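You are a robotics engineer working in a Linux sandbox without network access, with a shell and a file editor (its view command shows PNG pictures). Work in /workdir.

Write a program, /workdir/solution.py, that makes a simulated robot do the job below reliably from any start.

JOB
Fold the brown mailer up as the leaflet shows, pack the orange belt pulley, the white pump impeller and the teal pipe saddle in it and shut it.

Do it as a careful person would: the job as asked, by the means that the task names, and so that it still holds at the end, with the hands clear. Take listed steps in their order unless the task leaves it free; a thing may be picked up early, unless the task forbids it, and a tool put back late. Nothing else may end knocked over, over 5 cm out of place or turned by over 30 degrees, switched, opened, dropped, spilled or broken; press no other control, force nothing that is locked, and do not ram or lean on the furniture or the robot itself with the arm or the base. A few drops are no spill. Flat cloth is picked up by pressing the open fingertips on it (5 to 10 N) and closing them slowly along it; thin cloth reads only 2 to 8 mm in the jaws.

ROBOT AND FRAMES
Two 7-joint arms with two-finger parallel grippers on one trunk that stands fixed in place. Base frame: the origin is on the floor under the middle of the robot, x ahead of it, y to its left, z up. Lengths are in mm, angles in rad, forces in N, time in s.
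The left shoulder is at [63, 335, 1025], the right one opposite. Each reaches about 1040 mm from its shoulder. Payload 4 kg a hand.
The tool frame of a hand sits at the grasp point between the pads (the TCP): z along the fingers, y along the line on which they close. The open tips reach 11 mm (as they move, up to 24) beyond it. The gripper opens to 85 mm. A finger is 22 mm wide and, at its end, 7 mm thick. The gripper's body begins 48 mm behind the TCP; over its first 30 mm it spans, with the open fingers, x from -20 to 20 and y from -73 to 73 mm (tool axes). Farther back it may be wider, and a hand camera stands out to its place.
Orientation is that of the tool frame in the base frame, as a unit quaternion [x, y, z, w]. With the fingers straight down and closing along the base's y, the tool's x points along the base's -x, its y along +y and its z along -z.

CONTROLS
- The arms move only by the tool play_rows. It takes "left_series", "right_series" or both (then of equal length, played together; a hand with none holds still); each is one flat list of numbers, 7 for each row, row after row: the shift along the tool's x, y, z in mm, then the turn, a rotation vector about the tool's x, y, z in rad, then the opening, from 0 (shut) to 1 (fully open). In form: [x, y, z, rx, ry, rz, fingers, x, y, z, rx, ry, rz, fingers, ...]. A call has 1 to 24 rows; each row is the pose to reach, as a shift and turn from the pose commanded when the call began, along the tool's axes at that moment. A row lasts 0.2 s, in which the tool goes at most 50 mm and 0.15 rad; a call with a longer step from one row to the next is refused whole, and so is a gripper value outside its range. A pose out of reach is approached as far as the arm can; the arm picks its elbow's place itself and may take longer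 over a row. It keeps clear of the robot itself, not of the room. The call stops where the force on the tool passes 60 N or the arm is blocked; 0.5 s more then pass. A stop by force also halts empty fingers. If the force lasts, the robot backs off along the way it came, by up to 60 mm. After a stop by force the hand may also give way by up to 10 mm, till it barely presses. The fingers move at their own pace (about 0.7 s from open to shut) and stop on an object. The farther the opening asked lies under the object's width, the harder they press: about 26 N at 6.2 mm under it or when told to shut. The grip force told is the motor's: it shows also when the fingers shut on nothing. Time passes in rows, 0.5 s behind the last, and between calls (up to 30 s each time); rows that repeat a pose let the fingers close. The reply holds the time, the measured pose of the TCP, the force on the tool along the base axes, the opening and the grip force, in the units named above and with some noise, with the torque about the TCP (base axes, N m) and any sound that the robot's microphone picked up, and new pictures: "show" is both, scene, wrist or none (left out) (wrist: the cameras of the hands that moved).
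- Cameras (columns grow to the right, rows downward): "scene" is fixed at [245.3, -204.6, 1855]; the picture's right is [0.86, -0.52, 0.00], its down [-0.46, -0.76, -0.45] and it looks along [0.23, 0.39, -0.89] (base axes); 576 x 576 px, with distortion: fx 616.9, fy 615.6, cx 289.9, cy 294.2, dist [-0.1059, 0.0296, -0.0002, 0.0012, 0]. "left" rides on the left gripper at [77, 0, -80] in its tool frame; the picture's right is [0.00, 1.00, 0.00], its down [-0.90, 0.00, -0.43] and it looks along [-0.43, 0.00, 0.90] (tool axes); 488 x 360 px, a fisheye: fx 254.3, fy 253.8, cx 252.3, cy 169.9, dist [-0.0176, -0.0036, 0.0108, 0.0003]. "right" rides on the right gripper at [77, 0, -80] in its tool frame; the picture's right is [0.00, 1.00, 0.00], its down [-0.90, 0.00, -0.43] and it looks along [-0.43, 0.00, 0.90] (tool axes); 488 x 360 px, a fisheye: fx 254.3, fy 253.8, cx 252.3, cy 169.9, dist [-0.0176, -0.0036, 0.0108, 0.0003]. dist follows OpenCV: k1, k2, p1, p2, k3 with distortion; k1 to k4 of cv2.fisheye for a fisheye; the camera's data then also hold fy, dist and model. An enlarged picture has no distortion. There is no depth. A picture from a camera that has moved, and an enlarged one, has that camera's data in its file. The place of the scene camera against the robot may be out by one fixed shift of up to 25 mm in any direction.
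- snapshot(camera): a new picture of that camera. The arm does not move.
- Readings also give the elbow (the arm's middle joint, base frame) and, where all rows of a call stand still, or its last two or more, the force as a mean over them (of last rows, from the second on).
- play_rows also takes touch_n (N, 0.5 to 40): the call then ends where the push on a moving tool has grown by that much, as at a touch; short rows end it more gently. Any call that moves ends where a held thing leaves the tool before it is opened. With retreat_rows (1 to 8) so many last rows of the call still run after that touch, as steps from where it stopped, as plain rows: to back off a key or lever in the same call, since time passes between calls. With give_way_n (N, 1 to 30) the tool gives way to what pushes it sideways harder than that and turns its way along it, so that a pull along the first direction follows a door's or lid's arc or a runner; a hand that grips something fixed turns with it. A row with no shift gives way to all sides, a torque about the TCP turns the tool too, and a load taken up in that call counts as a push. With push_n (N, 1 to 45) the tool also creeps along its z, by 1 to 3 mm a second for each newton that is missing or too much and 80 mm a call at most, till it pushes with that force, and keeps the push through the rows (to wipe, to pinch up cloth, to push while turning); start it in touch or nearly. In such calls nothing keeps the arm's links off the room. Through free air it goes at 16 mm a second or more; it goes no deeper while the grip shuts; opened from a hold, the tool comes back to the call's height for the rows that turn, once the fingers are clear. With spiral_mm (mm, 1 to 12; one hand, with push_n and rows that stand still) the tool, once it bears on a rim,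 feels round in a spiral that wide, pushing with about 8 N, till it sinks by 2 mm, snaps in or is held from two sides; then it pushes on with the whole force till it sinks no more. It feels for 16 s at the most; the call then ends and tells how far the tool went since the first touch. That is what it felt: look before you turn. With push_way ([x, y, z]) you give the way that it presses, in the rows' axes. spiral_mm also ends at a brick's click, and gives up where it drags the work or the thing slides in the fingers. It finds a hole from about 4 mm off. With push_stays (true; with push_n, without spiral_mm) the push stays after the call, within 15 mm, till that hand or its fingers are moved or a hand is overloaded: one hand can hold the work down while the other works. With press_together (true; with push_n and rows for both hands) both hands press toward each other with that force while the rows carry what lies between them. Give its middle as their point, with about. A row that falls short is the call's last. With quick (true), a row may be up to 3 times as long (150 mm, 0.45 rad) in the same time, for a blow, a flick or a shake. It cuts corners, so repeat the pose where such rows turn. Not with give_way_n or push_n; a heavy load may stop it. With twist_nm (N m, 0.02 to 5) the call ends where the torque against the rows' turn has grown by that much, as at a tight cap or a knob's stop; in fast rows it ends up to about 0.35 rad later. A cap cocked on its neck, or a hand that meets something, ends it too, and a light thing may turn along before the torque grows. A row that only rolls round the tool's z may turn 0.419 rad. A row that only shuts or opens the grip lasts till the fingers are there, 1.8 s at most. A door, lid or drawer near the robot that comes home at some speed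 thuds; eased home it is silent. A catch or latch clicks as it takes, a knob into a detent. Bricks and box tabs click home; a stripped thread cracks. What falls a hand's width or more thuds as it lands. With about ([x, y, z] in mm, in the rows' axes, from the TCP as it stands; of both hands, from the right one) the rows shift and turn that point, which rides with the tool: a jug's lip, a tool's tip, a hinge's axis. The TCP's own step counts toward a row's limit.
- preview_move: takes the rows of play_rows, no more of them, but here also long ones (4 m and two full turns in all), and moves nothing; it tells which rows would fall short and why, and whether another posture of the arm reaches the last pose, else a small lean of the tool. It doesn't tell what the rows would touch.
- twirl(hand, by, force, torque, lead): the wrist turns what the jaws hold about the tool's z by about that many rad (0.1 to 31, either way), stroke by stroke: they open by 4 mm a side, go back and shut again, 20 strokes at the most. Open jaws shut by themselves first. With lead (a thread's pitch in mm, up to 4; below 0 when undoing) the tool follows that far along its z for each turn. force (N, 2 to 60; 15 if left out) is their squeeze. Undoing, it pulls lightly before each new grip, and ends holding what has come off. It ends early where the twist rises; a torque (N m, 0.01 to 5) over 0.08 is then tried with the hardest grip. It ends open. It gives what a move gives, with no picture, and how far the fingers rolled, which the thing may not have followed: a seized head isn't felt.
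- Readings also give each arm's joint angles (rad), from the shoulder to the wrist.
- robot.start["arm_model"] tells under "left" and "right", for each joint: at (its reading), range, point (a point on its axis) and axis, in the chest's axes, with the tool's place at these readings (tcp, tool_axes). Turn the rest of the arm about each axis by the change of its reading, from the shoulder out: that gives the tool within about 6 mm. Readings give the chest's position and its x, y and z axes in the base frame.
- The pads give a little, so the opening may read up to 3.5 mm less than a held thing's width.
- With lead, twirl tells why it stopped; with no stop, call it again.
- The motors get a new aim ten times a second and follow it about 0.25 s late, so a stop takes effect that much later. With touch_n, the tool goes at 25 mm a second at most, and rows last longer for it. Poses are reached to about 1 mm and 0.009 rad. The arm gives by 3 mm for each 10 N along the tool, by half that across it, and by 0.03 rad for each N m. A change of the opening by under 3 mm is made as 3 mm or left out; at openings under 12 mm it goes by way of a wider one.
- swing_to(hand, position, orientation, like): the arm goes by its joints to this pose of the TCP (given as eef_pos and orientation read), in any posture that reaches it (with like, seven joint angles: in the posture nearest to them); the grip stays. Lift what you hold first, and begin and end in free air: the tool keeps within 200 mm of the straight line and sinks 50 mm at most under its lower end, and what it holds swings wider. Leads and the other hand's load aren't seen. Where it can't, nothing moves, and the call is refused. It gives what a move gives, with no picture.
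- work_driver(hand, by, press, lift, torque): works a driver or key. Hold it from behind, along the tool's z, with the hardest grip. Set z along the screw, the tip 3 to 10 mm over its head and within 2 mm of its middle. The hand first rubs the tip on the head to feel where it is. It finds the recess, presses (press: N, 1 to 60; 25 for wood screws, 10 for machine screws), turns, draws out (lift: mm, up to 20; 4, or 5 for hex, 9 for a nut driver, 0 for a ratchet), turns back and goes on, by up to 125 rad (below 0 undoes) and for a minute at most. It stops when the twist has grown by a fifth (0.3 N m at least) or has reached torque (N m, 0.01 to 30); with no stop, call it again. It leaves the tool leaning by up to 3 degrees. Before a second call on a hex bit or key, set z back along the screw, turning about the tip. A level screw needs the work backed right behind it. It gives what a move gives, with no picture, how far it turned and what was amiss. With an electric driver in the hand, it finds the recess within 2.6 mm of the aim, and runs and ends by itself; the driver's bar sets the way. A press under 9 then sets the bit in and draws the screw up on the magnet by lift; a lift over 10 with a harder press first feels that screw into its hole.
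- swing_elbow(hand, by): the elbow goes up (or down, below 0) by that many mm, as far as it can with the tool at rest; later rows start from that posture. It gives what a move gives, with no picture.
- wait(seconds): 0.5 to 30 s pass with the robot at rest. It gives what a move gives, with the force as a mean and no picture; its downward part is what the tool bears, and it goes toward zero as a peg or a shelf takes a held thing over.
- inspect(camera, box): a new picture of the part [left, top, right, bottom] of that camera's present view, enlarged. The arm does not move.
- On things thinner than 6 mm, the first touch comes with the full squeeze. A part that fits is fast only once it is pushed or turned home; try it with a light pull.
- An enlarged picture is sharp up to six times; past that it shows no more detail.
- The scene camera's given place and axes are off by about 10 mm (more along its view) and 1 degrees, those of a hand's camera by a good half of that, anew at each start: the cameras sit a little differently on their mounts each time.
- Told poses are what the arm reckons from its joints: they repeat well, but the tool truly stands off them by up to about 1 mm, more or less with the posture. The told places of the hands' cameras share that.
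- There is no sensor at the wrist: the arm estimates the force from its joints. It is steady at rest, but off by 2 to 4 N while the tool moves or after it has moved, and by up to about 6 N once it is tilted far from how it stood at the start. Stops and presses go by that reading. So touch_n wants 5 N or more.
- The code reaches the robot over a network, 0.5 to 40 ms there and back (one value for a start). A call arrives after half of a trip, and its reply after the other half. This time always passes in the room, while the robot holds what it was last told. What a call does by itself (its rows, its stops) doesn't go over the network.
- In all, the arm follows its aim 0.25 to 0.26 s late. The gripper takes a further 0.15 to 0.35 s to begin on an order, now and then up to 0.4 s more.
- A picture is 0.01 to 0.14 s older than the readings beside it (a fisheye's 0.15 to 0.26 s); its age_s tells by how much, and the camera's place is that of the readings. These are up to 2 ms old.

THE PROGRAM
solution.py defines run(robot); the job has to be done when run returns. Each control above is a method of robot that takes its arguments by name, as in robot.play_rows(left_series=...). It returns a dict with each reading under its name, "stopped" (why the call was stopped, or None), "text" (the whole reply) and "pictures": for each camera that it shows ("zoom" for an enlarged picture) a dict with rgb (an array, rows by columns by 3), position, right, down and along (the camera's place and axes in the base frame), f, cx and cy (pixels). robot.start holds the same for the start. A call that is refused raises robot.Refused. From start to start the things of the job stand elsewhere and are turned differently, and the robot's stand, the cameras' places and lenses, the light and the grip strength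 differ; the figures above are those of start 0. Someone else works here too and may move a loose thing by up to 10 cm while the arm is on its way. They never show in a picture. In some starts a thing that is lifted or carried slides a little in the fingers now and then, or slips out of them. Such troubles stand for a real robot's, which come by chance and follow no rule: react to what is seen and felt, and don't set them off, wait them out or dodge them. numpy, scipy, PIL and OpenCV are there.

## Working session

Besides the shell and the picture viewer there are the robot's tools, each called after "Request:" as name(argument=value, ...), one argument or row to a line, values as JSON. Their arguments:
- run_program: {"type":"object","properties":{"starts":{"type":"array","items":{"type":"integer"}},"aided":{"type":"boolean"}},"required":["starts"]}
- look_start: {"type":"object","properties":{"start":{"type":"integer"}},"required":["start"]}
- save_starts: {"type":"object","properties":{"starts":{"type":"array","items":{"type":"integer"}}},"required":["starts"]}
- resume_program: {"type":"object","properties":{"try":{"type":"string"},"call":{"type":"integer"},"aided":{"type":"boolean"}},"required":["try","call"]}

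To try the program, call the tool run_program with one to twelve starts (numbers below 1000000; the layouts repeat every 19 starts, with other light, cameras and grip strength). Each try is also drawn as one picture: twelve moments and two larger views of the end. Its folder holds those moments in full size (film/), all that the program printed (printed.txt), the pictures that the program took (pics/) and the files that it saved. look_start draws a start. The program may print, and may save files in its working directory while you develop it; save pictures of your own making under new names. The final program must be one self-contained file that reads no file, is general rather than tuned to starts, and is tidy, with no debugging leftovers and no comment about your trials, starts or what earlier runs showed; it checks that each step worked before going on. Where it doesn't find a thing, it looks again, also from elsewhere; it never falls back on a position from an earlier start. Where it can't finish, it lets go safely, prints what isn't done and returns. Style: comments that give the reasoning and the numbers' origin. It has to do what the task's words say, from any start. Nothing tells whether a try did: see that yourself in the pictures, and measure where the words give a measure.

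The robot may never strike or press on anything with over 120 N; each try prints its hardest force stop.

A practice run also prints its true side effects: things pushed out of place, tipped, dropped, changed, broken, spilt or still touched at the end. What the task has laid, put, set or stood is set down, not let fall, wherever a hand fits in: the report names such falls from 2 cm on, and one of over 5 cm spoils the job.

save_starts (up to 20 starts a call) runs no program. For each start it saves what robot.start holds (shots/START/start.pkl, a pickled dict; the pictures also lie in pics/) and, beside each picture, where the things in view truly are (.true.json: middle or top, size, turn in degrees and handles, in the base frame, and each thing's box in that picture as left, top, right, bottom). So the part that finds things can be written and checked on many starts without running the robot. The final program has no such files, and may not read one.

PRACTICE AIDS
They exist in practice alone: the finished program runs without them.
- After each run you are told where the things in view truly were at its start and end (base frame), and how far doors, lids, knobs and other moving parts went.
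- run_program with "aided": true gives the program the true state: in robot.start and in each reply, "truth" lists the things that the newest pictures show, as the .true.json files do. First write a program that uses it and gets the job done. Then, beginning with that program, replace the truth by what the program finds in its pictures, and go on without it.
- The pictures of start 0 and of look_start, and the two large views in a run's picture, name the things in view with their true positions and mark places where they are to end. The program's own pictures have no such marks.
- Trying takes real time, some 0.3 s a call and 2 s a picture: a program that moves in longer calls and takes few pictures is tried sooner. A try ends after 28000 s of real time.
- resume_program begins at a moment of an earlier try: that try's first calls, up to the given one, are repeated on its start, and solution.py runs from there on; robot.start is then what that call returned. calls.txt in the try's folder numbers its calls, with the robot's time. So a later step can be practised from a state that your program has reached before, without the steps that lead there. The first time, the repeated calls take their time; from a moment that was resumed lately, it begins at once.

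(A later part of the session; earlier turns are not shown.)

```bash
cd /workdir && cat src/a_base.py src/b_mailer.py
```

```text
import re

import cv2
import numpy as np
from scipy.spatial.transform import Rotation

DEG = np.pi / 180
SIDE = {"right": 1, "left": -1}          # sign of u (below) on each hand's side
OTHER = {"right": "left", "left": "right"}
UP = np.array([0.0, 0.0, 1.0])


class Trouble(Exception):
    """A step has not worked."""


def unit(v):
    v = np.asarray(v, float)
    return v / np.linalg.norm(v)


def turn(v):
    """Rotation matrix of a rotation vector."""
    return cv2.Rodrigues(np.asarray(v, float))[0]


def turn_of(R):
    return Rotation.from_matrix(R).as_rotvec()


def heading(deg):
    return np.array([np.cos(deg * DEG), np.sin(deg * DEG), 0.0])


def mirrored(hand, deg):
    """A heading in the mailer's axes, given for the right hand."""
    return deg if hand == "right" else 180 - deg


def span(a, b, step):
    """Evenly spaced values from a to b, both included, at most step apart."""
    return np.linspace(a, b, max(2, int(np.ceil(abs(b - a) / step)) + 1))


# ---------------------------------------------------------------- the mailer
# Its own axes: u along the long side, v toward the lid, z up from the table,
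# with the origin under the middle of the floor panel. All sizes were measured
# on the flat blank.

CARD = 3.0
FLOOR_U, FLOOR_V = 88.3, 51.5            # creases round the floor
WALL = 68.0                              # crease to crease, all four walls
EAR_U, WING_U = 85.0, 77.0               # creases of the ears and the lid's wings
TOP_U, INNER_U = FLOOR_U + WALL, FLOOR_U + WALL + 7.0
LID_V, TUCK_V = FLOOR_V + WALL, 219.0


def both_sides(half):
    return half + [(-u, v) for u, v in half[::-1]]


def cut_panels():
    """name: (parent, point on the crease, its axis, outline on the flat blank)."""
    panels = {
        "floor": (None, None, None, both_sides([(FLOOR_U, -FLOOR_V), (FLOOR_U, FLOOR_V)])),
        "front": ("floor", (0, -FLOOR_V), (-1, 0), both_sides([(86.5, -LID_V), (86.5, -FLOOR_V)])),
        "back": ("floor", (0, FLOOR_V), (1, 0), both_sides([(86.5, FLOOR_V), (86.5, LID_V)])),
        "lid": ("back", (0, LID_V), (1, 0), both_sides([(78.5, LID_V), (78.5, TUCK_V)])),
        "tuck": ("lid", (0, TUCK_V), (1, 0), both_sides(
            [(73.5, TUCK_V), (73.5, 259), (70.5, 270), (62.5, 278), (51.5, 281)])),
    }
    ear = [(EAR_U, 53.5), (131, 53.5), (135, 57), (135, 100), (110, 115.5), (EAR_U, 116.5)]
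    flaps = [
        ("front ear", "front", EAR_U, [(u, -v) for u, v in ear[::-1]]),
        ("back ear", "back", EAR_U, ear),
        ("wing", "lid", WING_U, [(WING_U, 121), (86, 121.5), (100, 125.5), (113, 134),
                                 (126, 147), (138.5, 163.5), (138.5, 191), (WING_U, 213)]),
        ("outer", "floor", FLOOR_U, [(FLOOR_U, -52.5), (TOP_U, -52.5), (TOP_U, 52.5), (FLOOR_U, 52.5)]),
        ("top", "outer", TOP_U, [(TOP_U, -48), (INNER_U, -48), (INNER_U, 48), (TOP_U, 48)]),
        ("inner", "top", INNER_U, [(INNER_U, -48), (231, -45), (231, 45), (INNER_U, 48)]),
    ]
    for hand, s in SIDE.items():
        for name, parent, at, outline in flaps:
            if parent in ("outer", "top"):
                parent = f"{hand} {parent}"
            panels[f"{hand} {name}"] = (parent, (s * at, 0), (0, -s),
                                        [(s * u, v) for u, v in outline[::s]])
    return panels


PANELS = cut_panels()
CREASES = [name for name in PANELS if name != "floor"]
RIM = np.array([(*point, 0.0) for *_, outline in PANELS.values()
                for a, b in zip(outline, outline[1:] + outline[:1]) for point in np.linspace(a, b, 4)])


class Mailer:
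    """Where the mailer lies, and the angle of each crease (degrees from flat)."""

    def __init__(self, origin, yaw, angles=None):
        self.origin = np.array(origin, float)
        self.yaw = float(yaw)
        self.angles = dict.fromkeys(CREASES, 0.0)
        self.angles.update(angles or {})
        self.axes = turn(UP * self.yaw * DEG)
        self.frames = {"floor": (self.axes, self.at(0, 0, CARD / 2))}

    def bent(self, angles):
        return Mailer(self.origin, self.yaw, {**self.angles, **angles})

    def moved(self, shift, yaw=0.0):
        return Mailer(self.origin + shift, self.yaw + yaw, self.angles)

    def at(self, u, v, z):
        return self.origin + self.axes @ np.array([u, v, z], float)

    def between(self, goal, k):
        return self.moved((goal.origin - self.origin) * k, (goal.yaw - self.yaw) * k)

    def frame(self, name):
        """Turn and shift that take flat (u, v, height over the card's middle) to the base frame."""
        if name not in self.frames:
            parent, point, axis, _ = PANELS[name]
            R, t = self.frame(parent)
            fold = turn(np.array([*axis, 0.0]) * self.angles[name] * DEG)
            point = np.array([*point, 0.0])
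            self.frames[name] = R @ fold, t + R @ (point - fold @ point)
        return self.frames[name]

    def on(self, name, u, v, height=0.0):
        R, t = self.frame(name)
        return t + R @ np.array([u, v, height], float)

    def outline(self, name, height=0.0):
        R, t = self.frame(name)
        return np.array([(u, v, height) for u, v in PANELS[name][3]]) @ R.T + t

    def corners(self):
        """The corners of each panel, on both of its faces."""
        return [np.vstack([self.outline(name, h * CARD / 2) for h in (1, -1)]) for name in PANELS]

    def clearance(self, balls):
        """The least distance from some balls to the panels' rims."""
        outlines = [self.outline(name) for name in PANELS]
        rims = np.vstack([np.linspace(o, np.roll(o, 1, axis=0), 9).reshape(-1, 3) for o in outlines])
        return np.min(np.linalg.norm(rims[:, None] - balls[:, :3], axis=2) - balls[:, 3])

    def attitude(self, lean, toward, camera):
        """As attitude(), with the headings counted from u."""
        return attitude(lean, toward + self.yaw, camera + self.yaw)

    def pose(self, point, lean=0, toward=0, camera=90, gap=0):
        return Pose(self.at(*point), self.attitude(lean, toward, camera), gap)

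    def behind(self, name, u, v, axes):
        """The pose of a shut hand that touches the back of a panel at (u, v). The tip's edge or
        corner that stands out most does the touching."""
        normal = self.frame(name)[0][:, 2]
        facing, half = normal @ axes[:, :2], np.array([FINGER_X, FINGER_Y])
        contact = axes[:, :2] @ (np.clip(4 * facing, -1, 1) * half)
        contact += normal * (np.abs(facing) @ half - contact @ normal)
        return Pose(self.on(name, u, v, -CARD / 2) - contact, axes)
```

```bash
cd /workdir && cat src/c_arms.py
```

```text
# ------------------------------------------------------------------ the arms

FINGER_X, FINGER_Y = 11.0, 6.6           # half width and thickness of a fingertip
OPEN = 85.0
FINGERS_DOWN = np.diag([1.0, -1.0, -1.0])


def finger_reach(gap):
    """How far the tips stand beyond the TCP: they swing on 57.5 mm links, from 11 (open) to 24."""
    return np.sqrt(57.5 ** 2 - (gap / 2 - 5.5) ** 2) - 33.2


def attitude(lean, toward, camera):
    """Tool axes of a hand that leans from upright by lean toward a heading; camera is the
    heading of its camera before it leans (degrees)."""
    return turn(heading(toward + 90) * lean * DEG) @ turn(UP * camera * DEG) @ FINGERS_DOWN


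class Pose:
    """A hand's pose: the point between its fingertips' ends, its axes and the jaws' gap."""

    def __init__(self, tip, axes, gap=0.0):
        self.tip, self.axes, self.gap = np.array(tip, float), axes, float(gap)

    @property
    def tcp(self):
        return self.tip - self.axes[:, 2] * finger_reach(self.gap)

    def moved(self, shift):
        return Pose(self.tip + shift, self.axes, self.gap)

    def back(self, distance):
        return self.moved(-distance * self.axes[:, 2])

    def jaws(self, gap):
        return Pose(self.tip, self.axes, gap)

    def raised(self, z):
        return self.moved(UP * max(0.0, z - self.tip[2]))

    def upright(self):
        axis = np.cross(UP, self.axes[:, 2])
        lean = np.arccos(np.clip(-self.axes[2, 2], -1, 1))
        return Pose(self.tip, turn(axis / np.sinc(lean / np.pi)) @ self.axes, self.gap)

    def hinged(self, point, axis, deg):
        R = turn(axis * deg * DEG)
        return Pose(point + R @ (self.tip - point), R @ self.axes, self.gap)

    def riding(self, mailer, goal):
        """The same hold on a mailer that has gone to goal."""
        return self.hinged(mailer.origin, UP, goal.yaw - mailer.yaw).moved(goal.origin - mailer.origin)


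def gaze(eye, target, camera):
    """The pose of an open hand whose camera, at eye, has target a little above the picture's
    middle, where the fingers do not hide it."""
    axes = attitude(0, 0, camera)
    ray, wanted = axes @ [-np.sin(16 * DEG), 0, np.cos(16 * DEG)], unit(target - eye)
    axis = np.cross(ray, wanted)
    axes = turn(axis * np.arccos(ray @ wanted) / np.linalg.norm(axis)) @ axes
    return Pose(eye + axes @ [-77, 0, 80 + finger_reach(OPEN)], axes, OPEN)


def hand_balls(pose):
    """Rows of x, y, z, radius: balls that cover a hand, with some room for a camera's error."""
    half, tip = pose.gap / 2, finger_reach(pose.gap)
    balls = [(0, 0, -75, 36), (83, 0, -92, 28), (55, 0, -165, 55)]
    balls += [(0, 0, z, 52) for z in range(-125, -330, -40)]
    for s in (1, -1):
        balls += [(0, s * (half + 3), tip - back, 15) for back in (6, 18, 30)]
        balls += [(0, s * (half + 16), tip - 50, 23), (0, s * (half / 2 + 28), -62, 27)]
    balls = np.array(balls, float)
    return np.c_[balls[:, :3] @ pose.axes.T + pose.tcp, balls[:, 3]]


class Chain:
    """Kinematics of one arm, from the model that the robot gives."""

    def __init__(self, start, hand):
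        model = start["arm_model"][hand]
        chest, at = np.array(start["chest axes"]).T, np.array(start["chest position"])
        self.side = SIDE[hand]
        self.zero, self.stops = np.array(model["at"]), np.array(model["range"])[:, 1]
        self.points = np.array(model["point"]) @ chest.T + at
        self.axes = np.array([unit(chest @ a) for a in model["axis"]])
        self.tcp = chest @ model["tcp"] + at
        self.tool = Rotation.from_matrix(chest @ np.array(model["tool_axes"]).T).as_matrix()

    def wrist(self, pose):
        return pose.tcp - np.linalg.norm(self.tcp - self.points[5]) * pose.axes[:, 2]

    def slack(self, pose):
        """How far the wrist is inside its range, 250 to 730 mm from the shoulder."""
        return 240 - abs(np.linalg.norm(self.wrist(pose) - self.points[1]) - 490)

    def posture(self, pose, swivel):
        """Joint angles for a pose, with the elbow swivelled outward from the top by so many
        degrees. Each pair of joints points one link: upper arm, forearm, hand."""
        shoulder, elbow, wrist = self.points[1::2]
        upper, fore = np.linalg.norm(elbow - shoulder), np.linalg.norm(wrist - elbow)
        reach = self.wrist(pose) - shoulder
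        distance, line = np.linalg.norm(reach), unit(reach)
        along = min(upper, (distance ** 2 + upper ** 2 - fore ** 2) / (2 * distance))
        aside = turn(line * self.side * swivel * DEG) @ unit(UP - line * line[2])
        first = line * along + aside * np.sqrt(upper ** 2 - along ** 2)
        links = [(self.axes[2] * (self.axes[2] @ (elbow - shoulder)), first),
                 (self.axes[4] * (self.axes[4] @ (wrist - elbow)), reach - first),
                 (self.tool[:, 2], pose.axes[:, 2])]
        links = [link for link in links for _ in range(2)] + [(self.tool[:, 0], pose.axes[:, 0])]
        R, turns = np.eye(3), []
        for axis, (link, goal) in zip(self.axes, links):
            a, b = np.cross(axis, link), np.cross(axis, R.T @ goal)
            turns.append(np.arctan2(axis @ np.cross(a, b), a @ b))
            R = R @ turn(axis * turns[-1])
        return (self.zero + turns + np.pi) % (2 * np.pi) - np.pi

    def margin(self, joints, poses):
        """How near the joints come to their stops (rad) if the hand goes on through these poses
        by the least joint motion, as it does in rows. A low elbow counts as a stop, too."""
        least, poses = np.inf, list(poses)
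        for _ in range(600):
            R, t, points, axes = np.eye(3), np.zeros(3), [], []
            for point, axis, angle in zip(self.points, self.axes, joints - self.zero):
                points.append(R @ point + t)
                axes.append(R @ axis)
                R = R @ turn(axis * angle)
                t = points[-1] - R @ point
            least = min(least, *np.delete(self.stops - np.abs(joints), 3), (points[3][2] - 900) / 200)
            tcp = R @ self.tcp + t
            error = np.r_[(poses[0].tcp - tcp) / 300, turn_of(poses[0].axes @ (R @ self.tool).T)]
            if np.linalg.norm(error) < 0.03:
                poses.pop(0)
            if not poses or least < -0.3:
                break
            slopes = np.hstack([np.cross(axes, tcp - points) / 300, axes]).T
            joints = joints + slopes.T @ np.linalg.solve(slopes @ slopes.T + 1e-4 * np.eye(6),
                                                         error * min(1, 0.07 / np.linalg.norm(error)))
        return least

    def postures(self, poses):
        """Postures for the first pose, those first that suit the way through the others."""
        ranked = []
        for swivel in (25, 45, 10, 65, -5, 85, -20, -35):
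            joints = self.posture(poses[0], swivel)
            ranked.append((self.margin(joints, poses), joints))
            if ranked[-1][0] > 0.45:
                break
        return [joints for _, joints in sorted(ranked, key=lambda pair: -pair[0])]


class Hands:
    """Moves both hands through poses given in the base frame."""

    def __init__(self, robot):
        self.robot = robot
        self.now = robot.start
        self.chains = {hand: Chain(robot.start, hand) for hand in SIDE}
        self.aim, self.clicks = {}, 0
        for hand in SIDE:
            self.take_reading(hand, self.now[f"{hand}_grip_width"])

    def call(self, control, **arguments):
        reply = getattr(self.robot, control)(**arguments)
        if "left_eef_pos" in reply:
            self.now = reply
            self.clicks += "heard: click" in reply["text"]
        return reply

    def measured(self, hand, gap=None):
        axes = Rotation.from_quat(self.now[f"{hand}_orientation"]).as_matrix()
        gap = min(OPEN, self.now[f"{hand}_grip_width"]) if gap is None else gap
        return Pose(self.now[f"{hand}_eef_pos"] + axes[:, 2] * finger_reach(gap), axes, gap)

    def take_reading(self, hand, gap):
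        self.aim[hand] = self.measured(hand, min(gap, OPEN))

    def rows_through(self, ways, step):
        """Poses 0.2 s apart along the ways, which the hands follow in step with each other."""
        rows = {hand: [] for hand in ways}
        last = {hand: self.aim[hand] for hand in ways}
        for i in range(max(map(len, ways.values()))):
            goal = {hand: way[min(i, len(way) - 1)] for hand, way in ways.items()}
            twist = {hand: turn_of(last[hand].axes.T @ goal[hand].axes) for hand in ways}
            n = int(np.ceil(max(max(np.linalg.norm(goal[h].tip - last[h].tip) / step,
                                    np.linalg.norm(twist[h]) / 0.13,
                                    abs(goal[h].gap - last[h].gap) / 20, 0.5) for h in ways)))
            for hand in ways:
                a, b = last[hand], goal[hand]
                rows[hand] += [Pose(a.tip + (b.tip - a.tip) * k, a.axes @ turn(twist[hand] * k),
                                    a.gap + (b.gap - a.gap) * k) for k in np.arange(1, n + 1) / n]
            last = goal
        return rows

    def go(self, ways, step=30.0, loose=False, roughly=False, **options):
        """Follow ways ({hand: [poses]}) at step mm a row. True if a touch ended the move.
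        Loose moves fold card between open jaws, where it may come and go as it likes.
        Rough ones are in free air, and may end where the arm reaches no farther."""
        rows = self.rows_through(ways, step)
        while any(rows.values()):
            series = {}
            for hand, poses in rows.items():
                base = self.aim[hand]
                series[f"{hand}_series"] = [
                    float(x) for p in poses[:24]
                    for x in (*base.axes.T @ (p.tcp - base.tcp), *turn_of(base.axes.T @ p.axes),
                              p.gap / OPEN)]
            reply = self.call("play_rows", **series, **options)
            stopped = reply["stopped"] or "".join(
                line for line in reply["text"].split("\n") if "out of reach" in line)
            if not stopped:
                self.aim.update({hand: poses[:24][-1] for hand, poses in rows.items()})
                rows = {hand: poses[24:] for hand, poses in rows.items()}
                continue
            row = re.search(r"row (\d+)", stopped)
            done = min(int(row.group(1)) if row else 1, *map(len, rows.values()))
            # A stop sets the aim of both hands to where they are, so an idle hand has to press anew.
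            left = {hand: rows[hand][done - 1:] if hand in rows else [self.aim[hand]] for hand in SIDE}
            for hand, poses in left.items():
                self.take_reading(hand, poses[0].gap)
            if "touch_n" in options and "as much as was asked" in stopped:
                return True
            if roughly and "out of reach" in stopped:
                return False
            if not (loose and "left the tool" in stopped):
                raise Trouble(stopped)
            rows = self.rows_through(left, step)
        return False

    def move(self, hand, *poses, **options):
        return self.go({hand: list(poses)}, **options)

    def jaws(self, hand, gap, **options):
        """Open or shut with the tips at rest. The fingers begin up to 0.75 s late."""
        self.move(hand, *[self.aim[hand].jaws(gap)] * 4, **options)

    def width(self, hand):
        return self.now[f"{hand}_grip_width"]

    def wait(self, seconds):
        self.call("wait", seconds=seconds)

    def swing(self, hand, pose, *later):
        """Go to a pose by the joints. Rows alone let a joint drift into its stop, so each piece
        of work begins in a posture that suits its later poses."""
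        for joints in self.chains[hand].postures([pose, *later])[:3]:
            try:
                self.call("swing_to", hand=hand, position=pose.tcp.tolist(), like=joints.tolist(),
                          orientation=Rotation.from_matrix(pose.axes).as_quat().tolist())
                break
            except self.robot.Refused as refusal:
                print(f"{hand} arm cannot swing: {refusal}")
        self.take_reading(hand, self.aim[hand].gap)
        self.move(hand, pose)

    def balls(self):
        """Balls that cover both hands and forearms."""
        balls = []
        for hand in SIDE:
            pose = self.measured(hand)
            forearm = np.linspace(self.chains[hand].wrist(pose), self.now[f"{hand}_elbow"], 6)
            balls += [hand_balls(pose), np.c_[forearm, [70] * 6]]
        return np.vstack(balls)
```

```bash
cd /workdir && cat src/d_eyes.py src/f_job.py
```

```text
# ------------------------------------------------------------------ pictures
# Colours are taken relative to the bare table and divided by brightness, so light and shade
# drop out. "Warm" is red less blue: card 0.49, pulley 1.1, impeller 0.1, saddle -0.6.

CARD_WARM = 0.49
USUAL_TABLE = 750.0                      # only a first guess; the height is measured


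class Camera:
    """What is learnt about a hand's camera: its colour cast, and the error of its mount
    (a shift in mm and a turn in degrees, in the camera's own axes)."""

    def __init__(self):
        self.cast = None
        self.mount = np.zeros(6)


class Picture:
    def __init__(self, shot, camera, balls):
        self.shot, self.camera = shot, camera
        rgb = shot["rgb"].astype(np.float32)
        if camera.cast is None:
            # The first picture shows mostly table, which is brighter than the floor.
            lit = rgb[rgb.mean(2) > np.median(rgb.mean(2))] + 1
            warm = (lit[:, 0] - lit[:, 2]) / lit.mean(1)
            table = np.median(lit[warm < np.percentile(warm, 30) + 0.1], axis=0)
            camera.cast = (table / table.mean()).astype(np.float32)
        rgb /= camera.cast
        self.bright = rgb.mean(2) + 4        # the 4 keeps the grain of black parts from counting
        self.warm = (rgb[..., 0] - rgb[..., 2]) / self.bright
        self.green = (rgb[..., 1] - (rgb[..., 0] + rgb[..., 2]) / 2) / self.bright
        self.clear = self.clear_of(balls)

    def place(self, mount=None):
        """The camera's true position and axes."""
        mount = self.camera.mount if mount is None else mount
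        told = np.array([self.shot[axis] for axis in ("right", "down", "along")]).T
        return self.shot["position"] + told @ mount[:3], told @ turn(mount[3:] * DEG)

    def pixels(self, rays):
        """Where rays, in the camera's axes, meet the fisheye picture."""
        out = np.hypot(rays[..., 0], rays[..., 1]) + 1e-9
        angle = np.arctan2(out, rays[..., 2])
        scale = angle * np.polyval([*self.shot["dist"][::-1], 1], np.minimum(angle, 1.3) ** 2) / out
        return ((rays[..., 0] * scale * self.shot["f"] + self.shot["cx"]).astype(np.float32),
                (rays[..., 1] * scale * self.shot["fy"] + self.shot["cy"]).astype(np.float32))

    def clear_of(self, balls):
        """1 where neither the robot nor the lens's dark rim is in the way."""
        position, axes = self.place()
        rows, columns = np.indices(self.bright.shape)
        x, y = (columns - self.shot["cx"]) / self.shot["f"], (rows - self.shot["cy"]) / self.shot["fy"]
        angle = np.hypot(x, y)
        rays = np.dstack([x * np.sinc(angle / np.pi), y * np.sinc(angle / np.pi), np.cos(angle)])
        clear = angle < 1.0
        for ball in balls:
            middle = (ball[:3] - position) @ axes
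            if middle @ middle > (ball[3] + 5) ** 2:        # not the camera's own ball
                clear &= rays @ middle < np.sqrt(middle @ middle - ball[3] ** 2)
        return clear.astype(np.float32)

    def sample(self, points, *layers):
        """The layers' values at a grid of points of the base frame."""
        position, axes = self.place()
        at = self.pixels((points - position) @ axes)
        return [cv2.remap(layer, *at, cv2.INTER_LINEAR) for layer in layers]


class Silhouette:
    """The card in a picture, redrawn without distortion round the place where the mailer is
    thought to be, at one pixel for so many of the camera's."""

    def __init__(self, picture, mailer, coarse, margin):
        self.picture, self.focal = picture, picture.shot["f"] / coarse
        position, axes = picture.place()
        rays = (np.vstack(mailer.corners()) - position) @ axes
        ahead = unit((rays / np.linalg.norm(rays, axis=1)[:, None]).mean(0))
        across = unit(np.cross([0, 1, 0], ahead))
        self.aim = np.array([across, np.cross(ahead, across), ahead]).T
        flat = rays @ self.aim
        flat = flat[:, :2] / np.maximum(flat[:, 2:], 1)
        room = margin / np.linalg.norm(rays, axis=1).mean()
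        self.corner, far = np.maximum(flat.min(0) - room, -1.4), np.minimum(flat.max(0) + room, 1.4)
        x, y = np.meshgrid(*(np.arange(a, b, 1 / self.focal) for a, b in zip(self.corner, far)))
        at = picture.pixels(np.dstack([x, y, np.ones_like(x)]) @ self.aim.T)
        known = picture.clear * (picture.warm < 1.7 * CARD_WARM)
        layers = np.dstack([np.clip(picture.warm / CARD_WARM * 1.6 - 0.3, 0, 1), known])
        layers = cv2.remap(cv2.blur(layers, (coarse | 1, coarse | 1)), *at, cv2.INTER_LINEAR)
        self.card, self.known = layers[..., 0], layers[..., 1] > 0.9

    def drawn(self, corners, mount=None):
        """The model's silhouette, drawn three times as fine and shrunk, for smooth edges."""
        position, axes = self.picture.place(mount)
        canvas = np.zeros(np.multiply(self.card.shape, 3), np.uint8)
        for points in corners:
            rays = (points - position) @ axes @ self.aim
            at = (rays[:, :2] / np.maximum(rays[:, 2:], 10) - self.corner) * self.focal * 3 + 1
            cv2.fillConvexPoly(canvas, cv2.convexHull(np.int32(at * 16)), 255, shift=4)
        return cv2.resize(canvas, self.card.shape[::-1], interpolation=cv2.INTER_AREA) / np.float32(255)

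    def misfit(self, corners, mount=None):
        return cv2.GaussianBlur((self.drawn(corners, mount) - self.card) * self.known, (0, 0), 1.2).ravel()


def cost(views, mailer):
    corners = mailer.corners()
    return sum(np.square(view.misfit(corners)).sum() for view in views)


def search_pose(pictures, mailer, reach, yaws):
    """The best of a coarse grid of poses round the given one."""
    views = [Silhouette(picture, mailer, 8, reach + 150) for picture in pictures]
    shifts = span(-reach, reach, 30)
    return min((mailer.moved([x, y, 0], yaw) for x in shifts for y in shifts for yaw in yaws),
               key=lambda candidate: cost(views, candidate))


def search_angles(pictures, mailer, creases):
    """Try each crease over its whole range. One that hardly shows keeps its expected angle."""
    views = [Silhouette(picture, mailer, 2, 80) for picture in pictures]
    for name in creases:
        expected = mailer.angles[name]
        mailer = min((mailer.bent({name: angle}) for angle in [expected, *range(-10, 125, 10)]),
                     key=lambda m: cost(views, m) + 0.3 * abs(m.angles[name] - expected))
    return mailer


def fit(pictures, mailer, creases=(), height=False, cameras=(), levels=(6, 3, 1)):
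    """Gauss-Newton fit of the mailer's pose and the named creases to its silhouettes, from coarse
    to fine; if asked, also of the table's height and the cameras' mounts."""
    n = 4 + len(creases)
    step = np.r_[0.7, 0.7, 0.7, 0.25, [0.8] * len(creases), ([0.7] * 3 + [0.15] * 3) * len(cameras)]
    doubt = np.r_[50, 50, 50, 20, [12] * len(creases), ([4] * 3 + [0.5] * 3) * len(cameras)]
    x = np.r_[np.zeros(n), np.ravel([camera.mount for camera in cameras])]

    def model(x):
        return mailer.moved(x[:3], x[3]).bent({c: mailer.angles[c] + a for c, a in zip(creases, x[4:])})

    for coarse in levels:
        views = [Silhouette(picture, model(x), coarse, 10 + 8 * coarse) for picture in pictures]
        for _ in range(4 if coarse > 1 else 3):
            normal, pull = np.diag(doubt ** -2.0), x * doubt ** -2.0
            for view in views:
                own = [j for k, camera in enumerate(cameras) if camera is view.picture.camera
                       for j in range(n + 6 * k, n + 6 * k + 6)]
                free = [j for j in range(n) if j != 2 or height] + own

                def misfit(x):
                    return view.misfit(model(x).corners(), x[own] if own else None)

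                nudges = np.diag(step * coarse)[free]
                slopes = np.array([(misfit(x + d) - misfit(x - d)) / (2 * d.sum()) for d in nudges])
                normal[np.ix_(free, free)] += slopes @ slopes.T
                pull[free] += slopes @ misfit(x)
            x -= np.linalg.solve(normal, pull)
            for k, camera in enumerate(cameras):
                camera.mount = x[n + 6 * k:n + 6 * k + 6].copy()
    return model(x)


def agreement(picture, mailer):
    """The share of the model's outline that has card just inside it and none just outside."""
    view = Silhouette(picture, mailer, 1, 20)
    shape = np.uint8(view.drawn(mailer.corners()) > 0.5)
    inside, outside = (cv2.distanceTransform(mask, cv2.DIST_L2, 3) for mask in (shape, 1 - shape))
    rim = (np.abs(inside + outside - 4.5) < 1) & view.known
    return 2 * np.mean((view.card[rim] > 0.5) == (shape[rim] > 0)) - 1 if rim.sum() > 400 else 0.0


def grid(xs, ys, z):
    """Points of a level plane; the first index runs along x, the second along y."""
    return np.stack(np.meshgrid(xs, ys, [z], indexing="ij"), -1)[:, :, 0]


def find_blank(pictures):
    """A rough pose of the flat blank: the biggest patch of card, tried every way round."""
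    points = grid(np.arange(150, 900, 6.0), np.arange(-500, 700, 6.0), USUAL_TABLE)
    card = np.zeros(points.shape[:2], np.uint8)
    for picture in pictures:
        warm, clear = picture.sample(points, picture.warm, picture.clear)
        card |= (np.abs(warm - CARD_WARM) < 0.2) & (clear > 0.9)
    depth = cv2.GaussianBlur(np.float32(card), (0, 0), 15)
    middle = points[np.unravel_index(depth.argmax(), depth.shape)]
    # The card's middle lies about 50 mm from the floor panel's, toward the lid.
    views = [Silhouette(picture, Mailer(middle, 0), 8, 200) for picture in pictures]
    rough = min((Mailer(middle - 50 * heading(yaw + 90), yaw) for yaw in range(-270, 90, 10)),
                key=lambda candidate: cost(views, candidate))
    return search_pose(pictures, rough, 30, (-10, 0, 10))


def front_edge(pictures, mailer):
    """x of the table's near edge: the first step in brightness or colour, toward the robot, that
    runs right across the pictures. The median leaves out grain and the rims of other things."""
    xs, steps = np.arange(480, 100, -1.0), []
    for picture in pictures:
        bright, warm, green, clear = picture.sample(
            grid(xs, np.arange(-250, 500, 5.0), mailer.origin[2]),
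            picture.bright, picture.warm, picture.green, picture.clear)
        looks = cv2.blur(np.dstack([np.log(bright + 1), 2 * warm, 2 * green]), (3, 3))
        bare = (clear > 0.9) & ((np.abs(warm) < 0.25) | (bright < 40))
        bare = cv2.erode(np.uint8(bare), np.ones((15, 3), np.uint8))[3:-3]
        steps.append(np.where(bare[..., None], np.abs(looks[6:] - looks[:-6]).sum(2, keepdims=True), np.nan))
    steps = np.hstack(steps)[..., 0]
    strength = np.array([np.nanmedian(row) if np.sum(row >= 0) > 100 else 0 for row in steps])
    marked = np.flatnonzero(strength > np.median(strength[:80]) + 0.08)
    if not len(marked):
        raise Trouble("the table's edge was not seen")
    return xs[3 + marked[0] + np.argmax(strength[marked[0]:marked[0] + 8])]


class Room:
    """How far each spot of the table is from the nearest thing other than the mailer. The table
    is plain and its shadows are soft, so a sharp contour that several views share is a thing."""

    CELL = 4.0

    def __init__(self, pictures, mailer, edge):
        self.xs, self.ys = np.arange(100, 1000, self.CELL), np.arange(-600, 800, self.CELL)
        points = grid(self.xs, self.ys, mailer.origin[2])
        blank = np.zeros(points.shape[:2], np.uint8)
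        for corners in mailer.corners():
            cv2.fillConvexPoly(blank, cv2.convexHull(np.int32(self.cells(corners)[:, ::-1])), 1)
        wide = np.ones((7, 7), np.uint8)
        votes, views = np.zeros_like(blank), np.zeros_like(blank)
        for picture in pictures:
            bright, warm, clear = picture.sample(points, picture.bright, picture.warm, picture.clear)
            contour = sum(cv2.morphologyEx(cv2.blur(layer, (2, 2)), cv2.MORPH_GRADIENT, np.ones((3, 3)))
                          for layer in (np.log(bright + 1), 0.5 * warm))
            seen = cv2.erode(clear, wide) > 0.9
            votes += cv2.dilate(np.uint8(contour > 0.2), np.ones((2, 2), np.uint8)) * seen
            views += seen
        taken = np.uint8(votes >= np.maximum(0.4 * views, np.clip(views, 1, 2)))
        taken[(cv2.dilate(blank, wide) > 0) | (points[..., 0] < edge + 24)] = 0
        _, labels, sizes, _ = cv2.connectedComponentsWithStats(taken)
        taken[sizes[labels, cv2.CC_STAT_AREA] < 16] = 0         # specks
        self.distance = cv2.distanceTransform(1 - taken, cv2.DIST_L2, 3) * self.CELL

    def cells(self, points):
        return np.rint((points[..., :2] - [self.xs[0], self.ys[0]]) / self.CELL).astype(int)

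    def clearance(self, points):
        cells = np.clip(self.cells(points), 0, np.subtract(self.distance.shape, 1))
        return self.distance[cells[..., 0], cells[..., 1]].min()


PART_HEIGHT = 16.0
PARTS = {"orange belt pulley": (46.0, 46.0), "white pump impeller": (48.0, 48.0),
         "teal pipe saddle": (52.0, 23.0)}          # length and width


def part_mask(picture, name, points):
    bright, warm, green, clear = picture.sample(points, picture.bright, picture.warm, picture.green,
                                                picture.clear)
    if "teal" in name:
        return np.uint8((warm < -0.2) & (green > 0.16)), clear
    if "orange" in name:
        mask = (warm > 0.78) & (green < -0.08)
    else:
        # Vanes and their shadows make the impeller the only colourless thing that is rough all over.
        rough = cv2.blur(np.abs(cv2.Laplacian(cv2.blur(np.log(bright + 1), (2, 2)), -1, ksize=3)), (5, 5))
        ground = cv2.medianBlur(np.uint8(np.clip(bright, 0, 255)), 71)
        mask = (np.abs(warm - 0.1) < 0.15) & ((bright > 1.12 * ground) | (warm > 0.06) & (rough > 0.15))
    mask = np.uint8(mask & (clear > 0.9))
    for operation, size in ((cv2.MORPH_CLOSE, 5), (cv2.MORPH_OPEN, 13)):
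        mask = cv2.morphologyEx(mask, operation, cv2.getStructuringElement(cv2.MORPH_ELLIPSE, (size, size)))
    return mask, clear


def find_part(picture, name, near, reach):
    """A part's middle and the heading of its broader side, or None. The search runs over a level
    square round near, drawn from above at 1.5 mm a pixel."""
    points = grid(*(np.arange(c - reach - 40, c + reach + 40, 1.5) for c in near[:2]), near[2] + 3)
    mask, clear = part_mask(picture, name, points)
    found = []
    for contour in cv2.findContours(mask, cv2.RETR_EXTERNAL, cv2.CHAIN_APPROX_NONE)[0]:
        (column, row), sides, angle = cv2.minAreaRect(contour)
        error = np.abs(np.sort(sides)[::-1] * 1.5 - PARTS[name]).sum()
        if error > 22:
            continue
        patch = cv2.drawContours(np.zeros_like(mask), [contour], 0, 1, -1)
        if clear[cv2.dilate(patch, np.ones((5, 5))) > 0].min() > 0.9:
            middle = np.array([*points[0, 0, :2] + [1.5 * row, 1.5 * column], near[2]])
            facing = 90 * (sides[0] > sides[1]) + 90 - angle
            across, along = ((points[patch > 0] - middle) @ turn(UP * facing * DEG)).T[:2]
            found.append((error, middle, facing + 180 * (across @ along ** 2 < 0)))
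    return min(found, key=lambda part: part[0])[1:] if found else None


# ------------------------------------------------------------------- the job

SQUARE = -90.0                           # the mailer is worked on with its lid away from the robot
FIRST_GRIP = 65.0                        # angle at which the front wall is first taken
WALK = 138.0, 118.0                      # the floor's and the front wall's angle as the back crease is set


class Job:
    def __init__(self, robot):
        self.hands = Hands(robot)
        self.cameras = {hand: Camera() for hand in SIDE}
        self.box = self.room = self.edge = None
        self.carrying = False

    # ---- getting about and looking

    def station(self, hand, axes=attitude(0, 0, 0), gap=OPEN):
        """A place out at the hand's own side of the mailer and higher than it, where the arm may
        swing. A hand that leans outward stays nearer."""
        out = np.array([0.0, -SIDE[hand], 0.0])
        tip = self.box.origin + out * (380 + 120 * axes[:, 2] @ out) + UP * 290
        tip[0] = np.clip(tip[0], 400, 470)
        return Pose(tip, axes, gap)

    def retire(self, hand):
        pose = self.hands.aim[hand].upright()
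        self.hands.move(hand, self.station(hand, pose.axes, pose.gap), step=45, roughly=True)

    def ready(self, hand, *poses):
        """Turn a hand at its station for work that runs through these poses, and back."""
        self.retire(hand)
        start, end = (self.station(hand, pose.axes, pose.gap) for pose in (poses[0], poses[-1].upright()))
        self.hands.swing(hand, start, *poses, end)

    def peek(self, hand, camera, poses, creases=()):
        """Get ready for work at the hand's own side, and stop on the way in for a look."""
        view = self.box.pose((0, 10, 45), 42, mirrored(hand, 0), camera).back(235)
        self.ready(hand, view, *poses)
        self.hands.move(hand, view, step=45)
        self.look(hand, creases=creases)

    def slack(self, hand, *poses):
        return min(self.hands.chains[hand].slack(pose) for pose in poses)

    def photo(self, hand):
        self.hands.wait(0.5)             # a picture may be a quarter of a second old
        shot = self.hands.call("snapshot", camera=hand)["pictures"][hand]
        balls = self.hands.balls()
        if self.carrying:
            balls = np.vstack([balls, [*self.hands.aim["right"].tip, 32]])
        return Picture(shot, self.cameras[hand], balls)

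    def look(self, *hands, creases=()):
        """Bring the model up to date with what these hands see. If it does not match, search
        wider, and then again from farther off."""
        for farther in (0, 90):
            if farther:
                self.hands.go({hand: [self.hands.aim[hand].back(farther)] for hand in hands})
            pictures = [self.photo(hand) for hand in hands]
            box = self.box
            for wide in (False, True):
                if wide:
                    box = search_pose(pictures, self.box, 120, (-24, -12, 0, 12, 24))
                    box = search_angles(pictures, fit(pictures, box, levels=(6,)), creases)
                box = fit(pictures, box, creases)
                LOOK(self,pictures,box,wide,farther)
                if np.mean([agreement(picture, box) for picture in pictures]) > 0.7:
                    self.box = box
                    return
        raise Trouble("the mailer does not look as it should")

    def survey(self):
        """Find the blank, the table's height and edge and the free room, and calibrate the cameras."""
        hands, cameras = self.hands, list(self.cameras.values())
        for height in (440, 520, 480):
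            for hand, s in SIDE.items():
                spot = np.array([480, 70 - s * 220, USUAL_TABLE])
                hands.swing(hand, gaze(spot + [-40, -s * 80, height], spot, 0))
            wide = [self.photo(hand) for hand in SIDE]
            self.box = fit(wide, find_blank(wide), height=True)
            if max(agreement(picture, self.box) for picture in wide) < 0.3:
                continue
            near = self.look_round()
            self.box = fit(near, self.box, height=True, cameras=cameras)
            if min(agreement(picture, self.box) for picture in near) > 0.7:
                break
            for camera in cameras:       # the blank has not lain still
                camera.mount = np.zeros(6)
        else:
            raise Trouble("the flat mailer was not found")
        self.box = self.box.moved(UP * (self.feel_table() - self.box.origin[2]))
        self.box = fit(near, self.box, cameras=cameras, levels=(3, 1))
        self.edge = front_edge(wide + near, self.box)
        self.room = Room(wide + near, self.box, self.edge)

    def look_round(self):
        """Seen with the hand turned three ways, the blank shows how each camera is mounted."""
        pictures, middle = [], self.box.at(0, 50, 0)
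        for hand, s in SIDE.items():
            self.hands.swing(OTHER[hand], self.station(OTHER[hand]))
            home = unit((self.hands.chains[hand].points[1] - middle) * [1, 1, 0])
            for camera in (0, -s * 65, s * 85):
                for nearer in range(40, 300, 20):
                    pose = gaze(middle + UP * 350 + home * nearer + heading(camera) * 30, middle, camera)
                    if self.slack(hand, pose) > 30:
                        break
                self.hands.swing(hand, pose)
                pictures.append(self.photo(hand))
        return pictures

    def feel_table(self):
        """The pictures give the table's height only to 5 mm; a touch on the floor panel does better."""
        spot = Pose(self.box.origin, attitude(0, 0, 0))
        self.hands.swing("left", spot.back(150))
        self.hands.move("left", spot.back(20))
        if not self.hands.move("left", spot.back(-12), step=2, touch_n=6):
            raise Trouble("the table was not felt")
        height = self.hands.measured("left").tip[2] - CARD
        self.hands.move("left", spot.back(150))
        return height

    # ---- finding room

    def crowding(self, way, points=RIM):
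        """How much points of the mailer lack of 15 mm of room on a way, and of 25 at its end."""
        room = [self.room.clearance(points @ box.axes.T + box.origin) for box in way]
        return 4 * max(15 - min(room), 0) + 2 * max(25 - room[-1], 0)

    def want(self, poses):
        """How much the arms lack of an easy reach to these poses ({hand: [poses]})."""
        least = np.array([self.slack(hand, *poses[hand]) for hand in poses])
        return np.sum(0.2 * np.maximum(50 - least, 0) + 3 * np.maximum(15 - least, 0))

    def square_at(self, x, y):
        return Mailer([x, y, self.box.origin[2]], SQUARE, self.box.angles)
```

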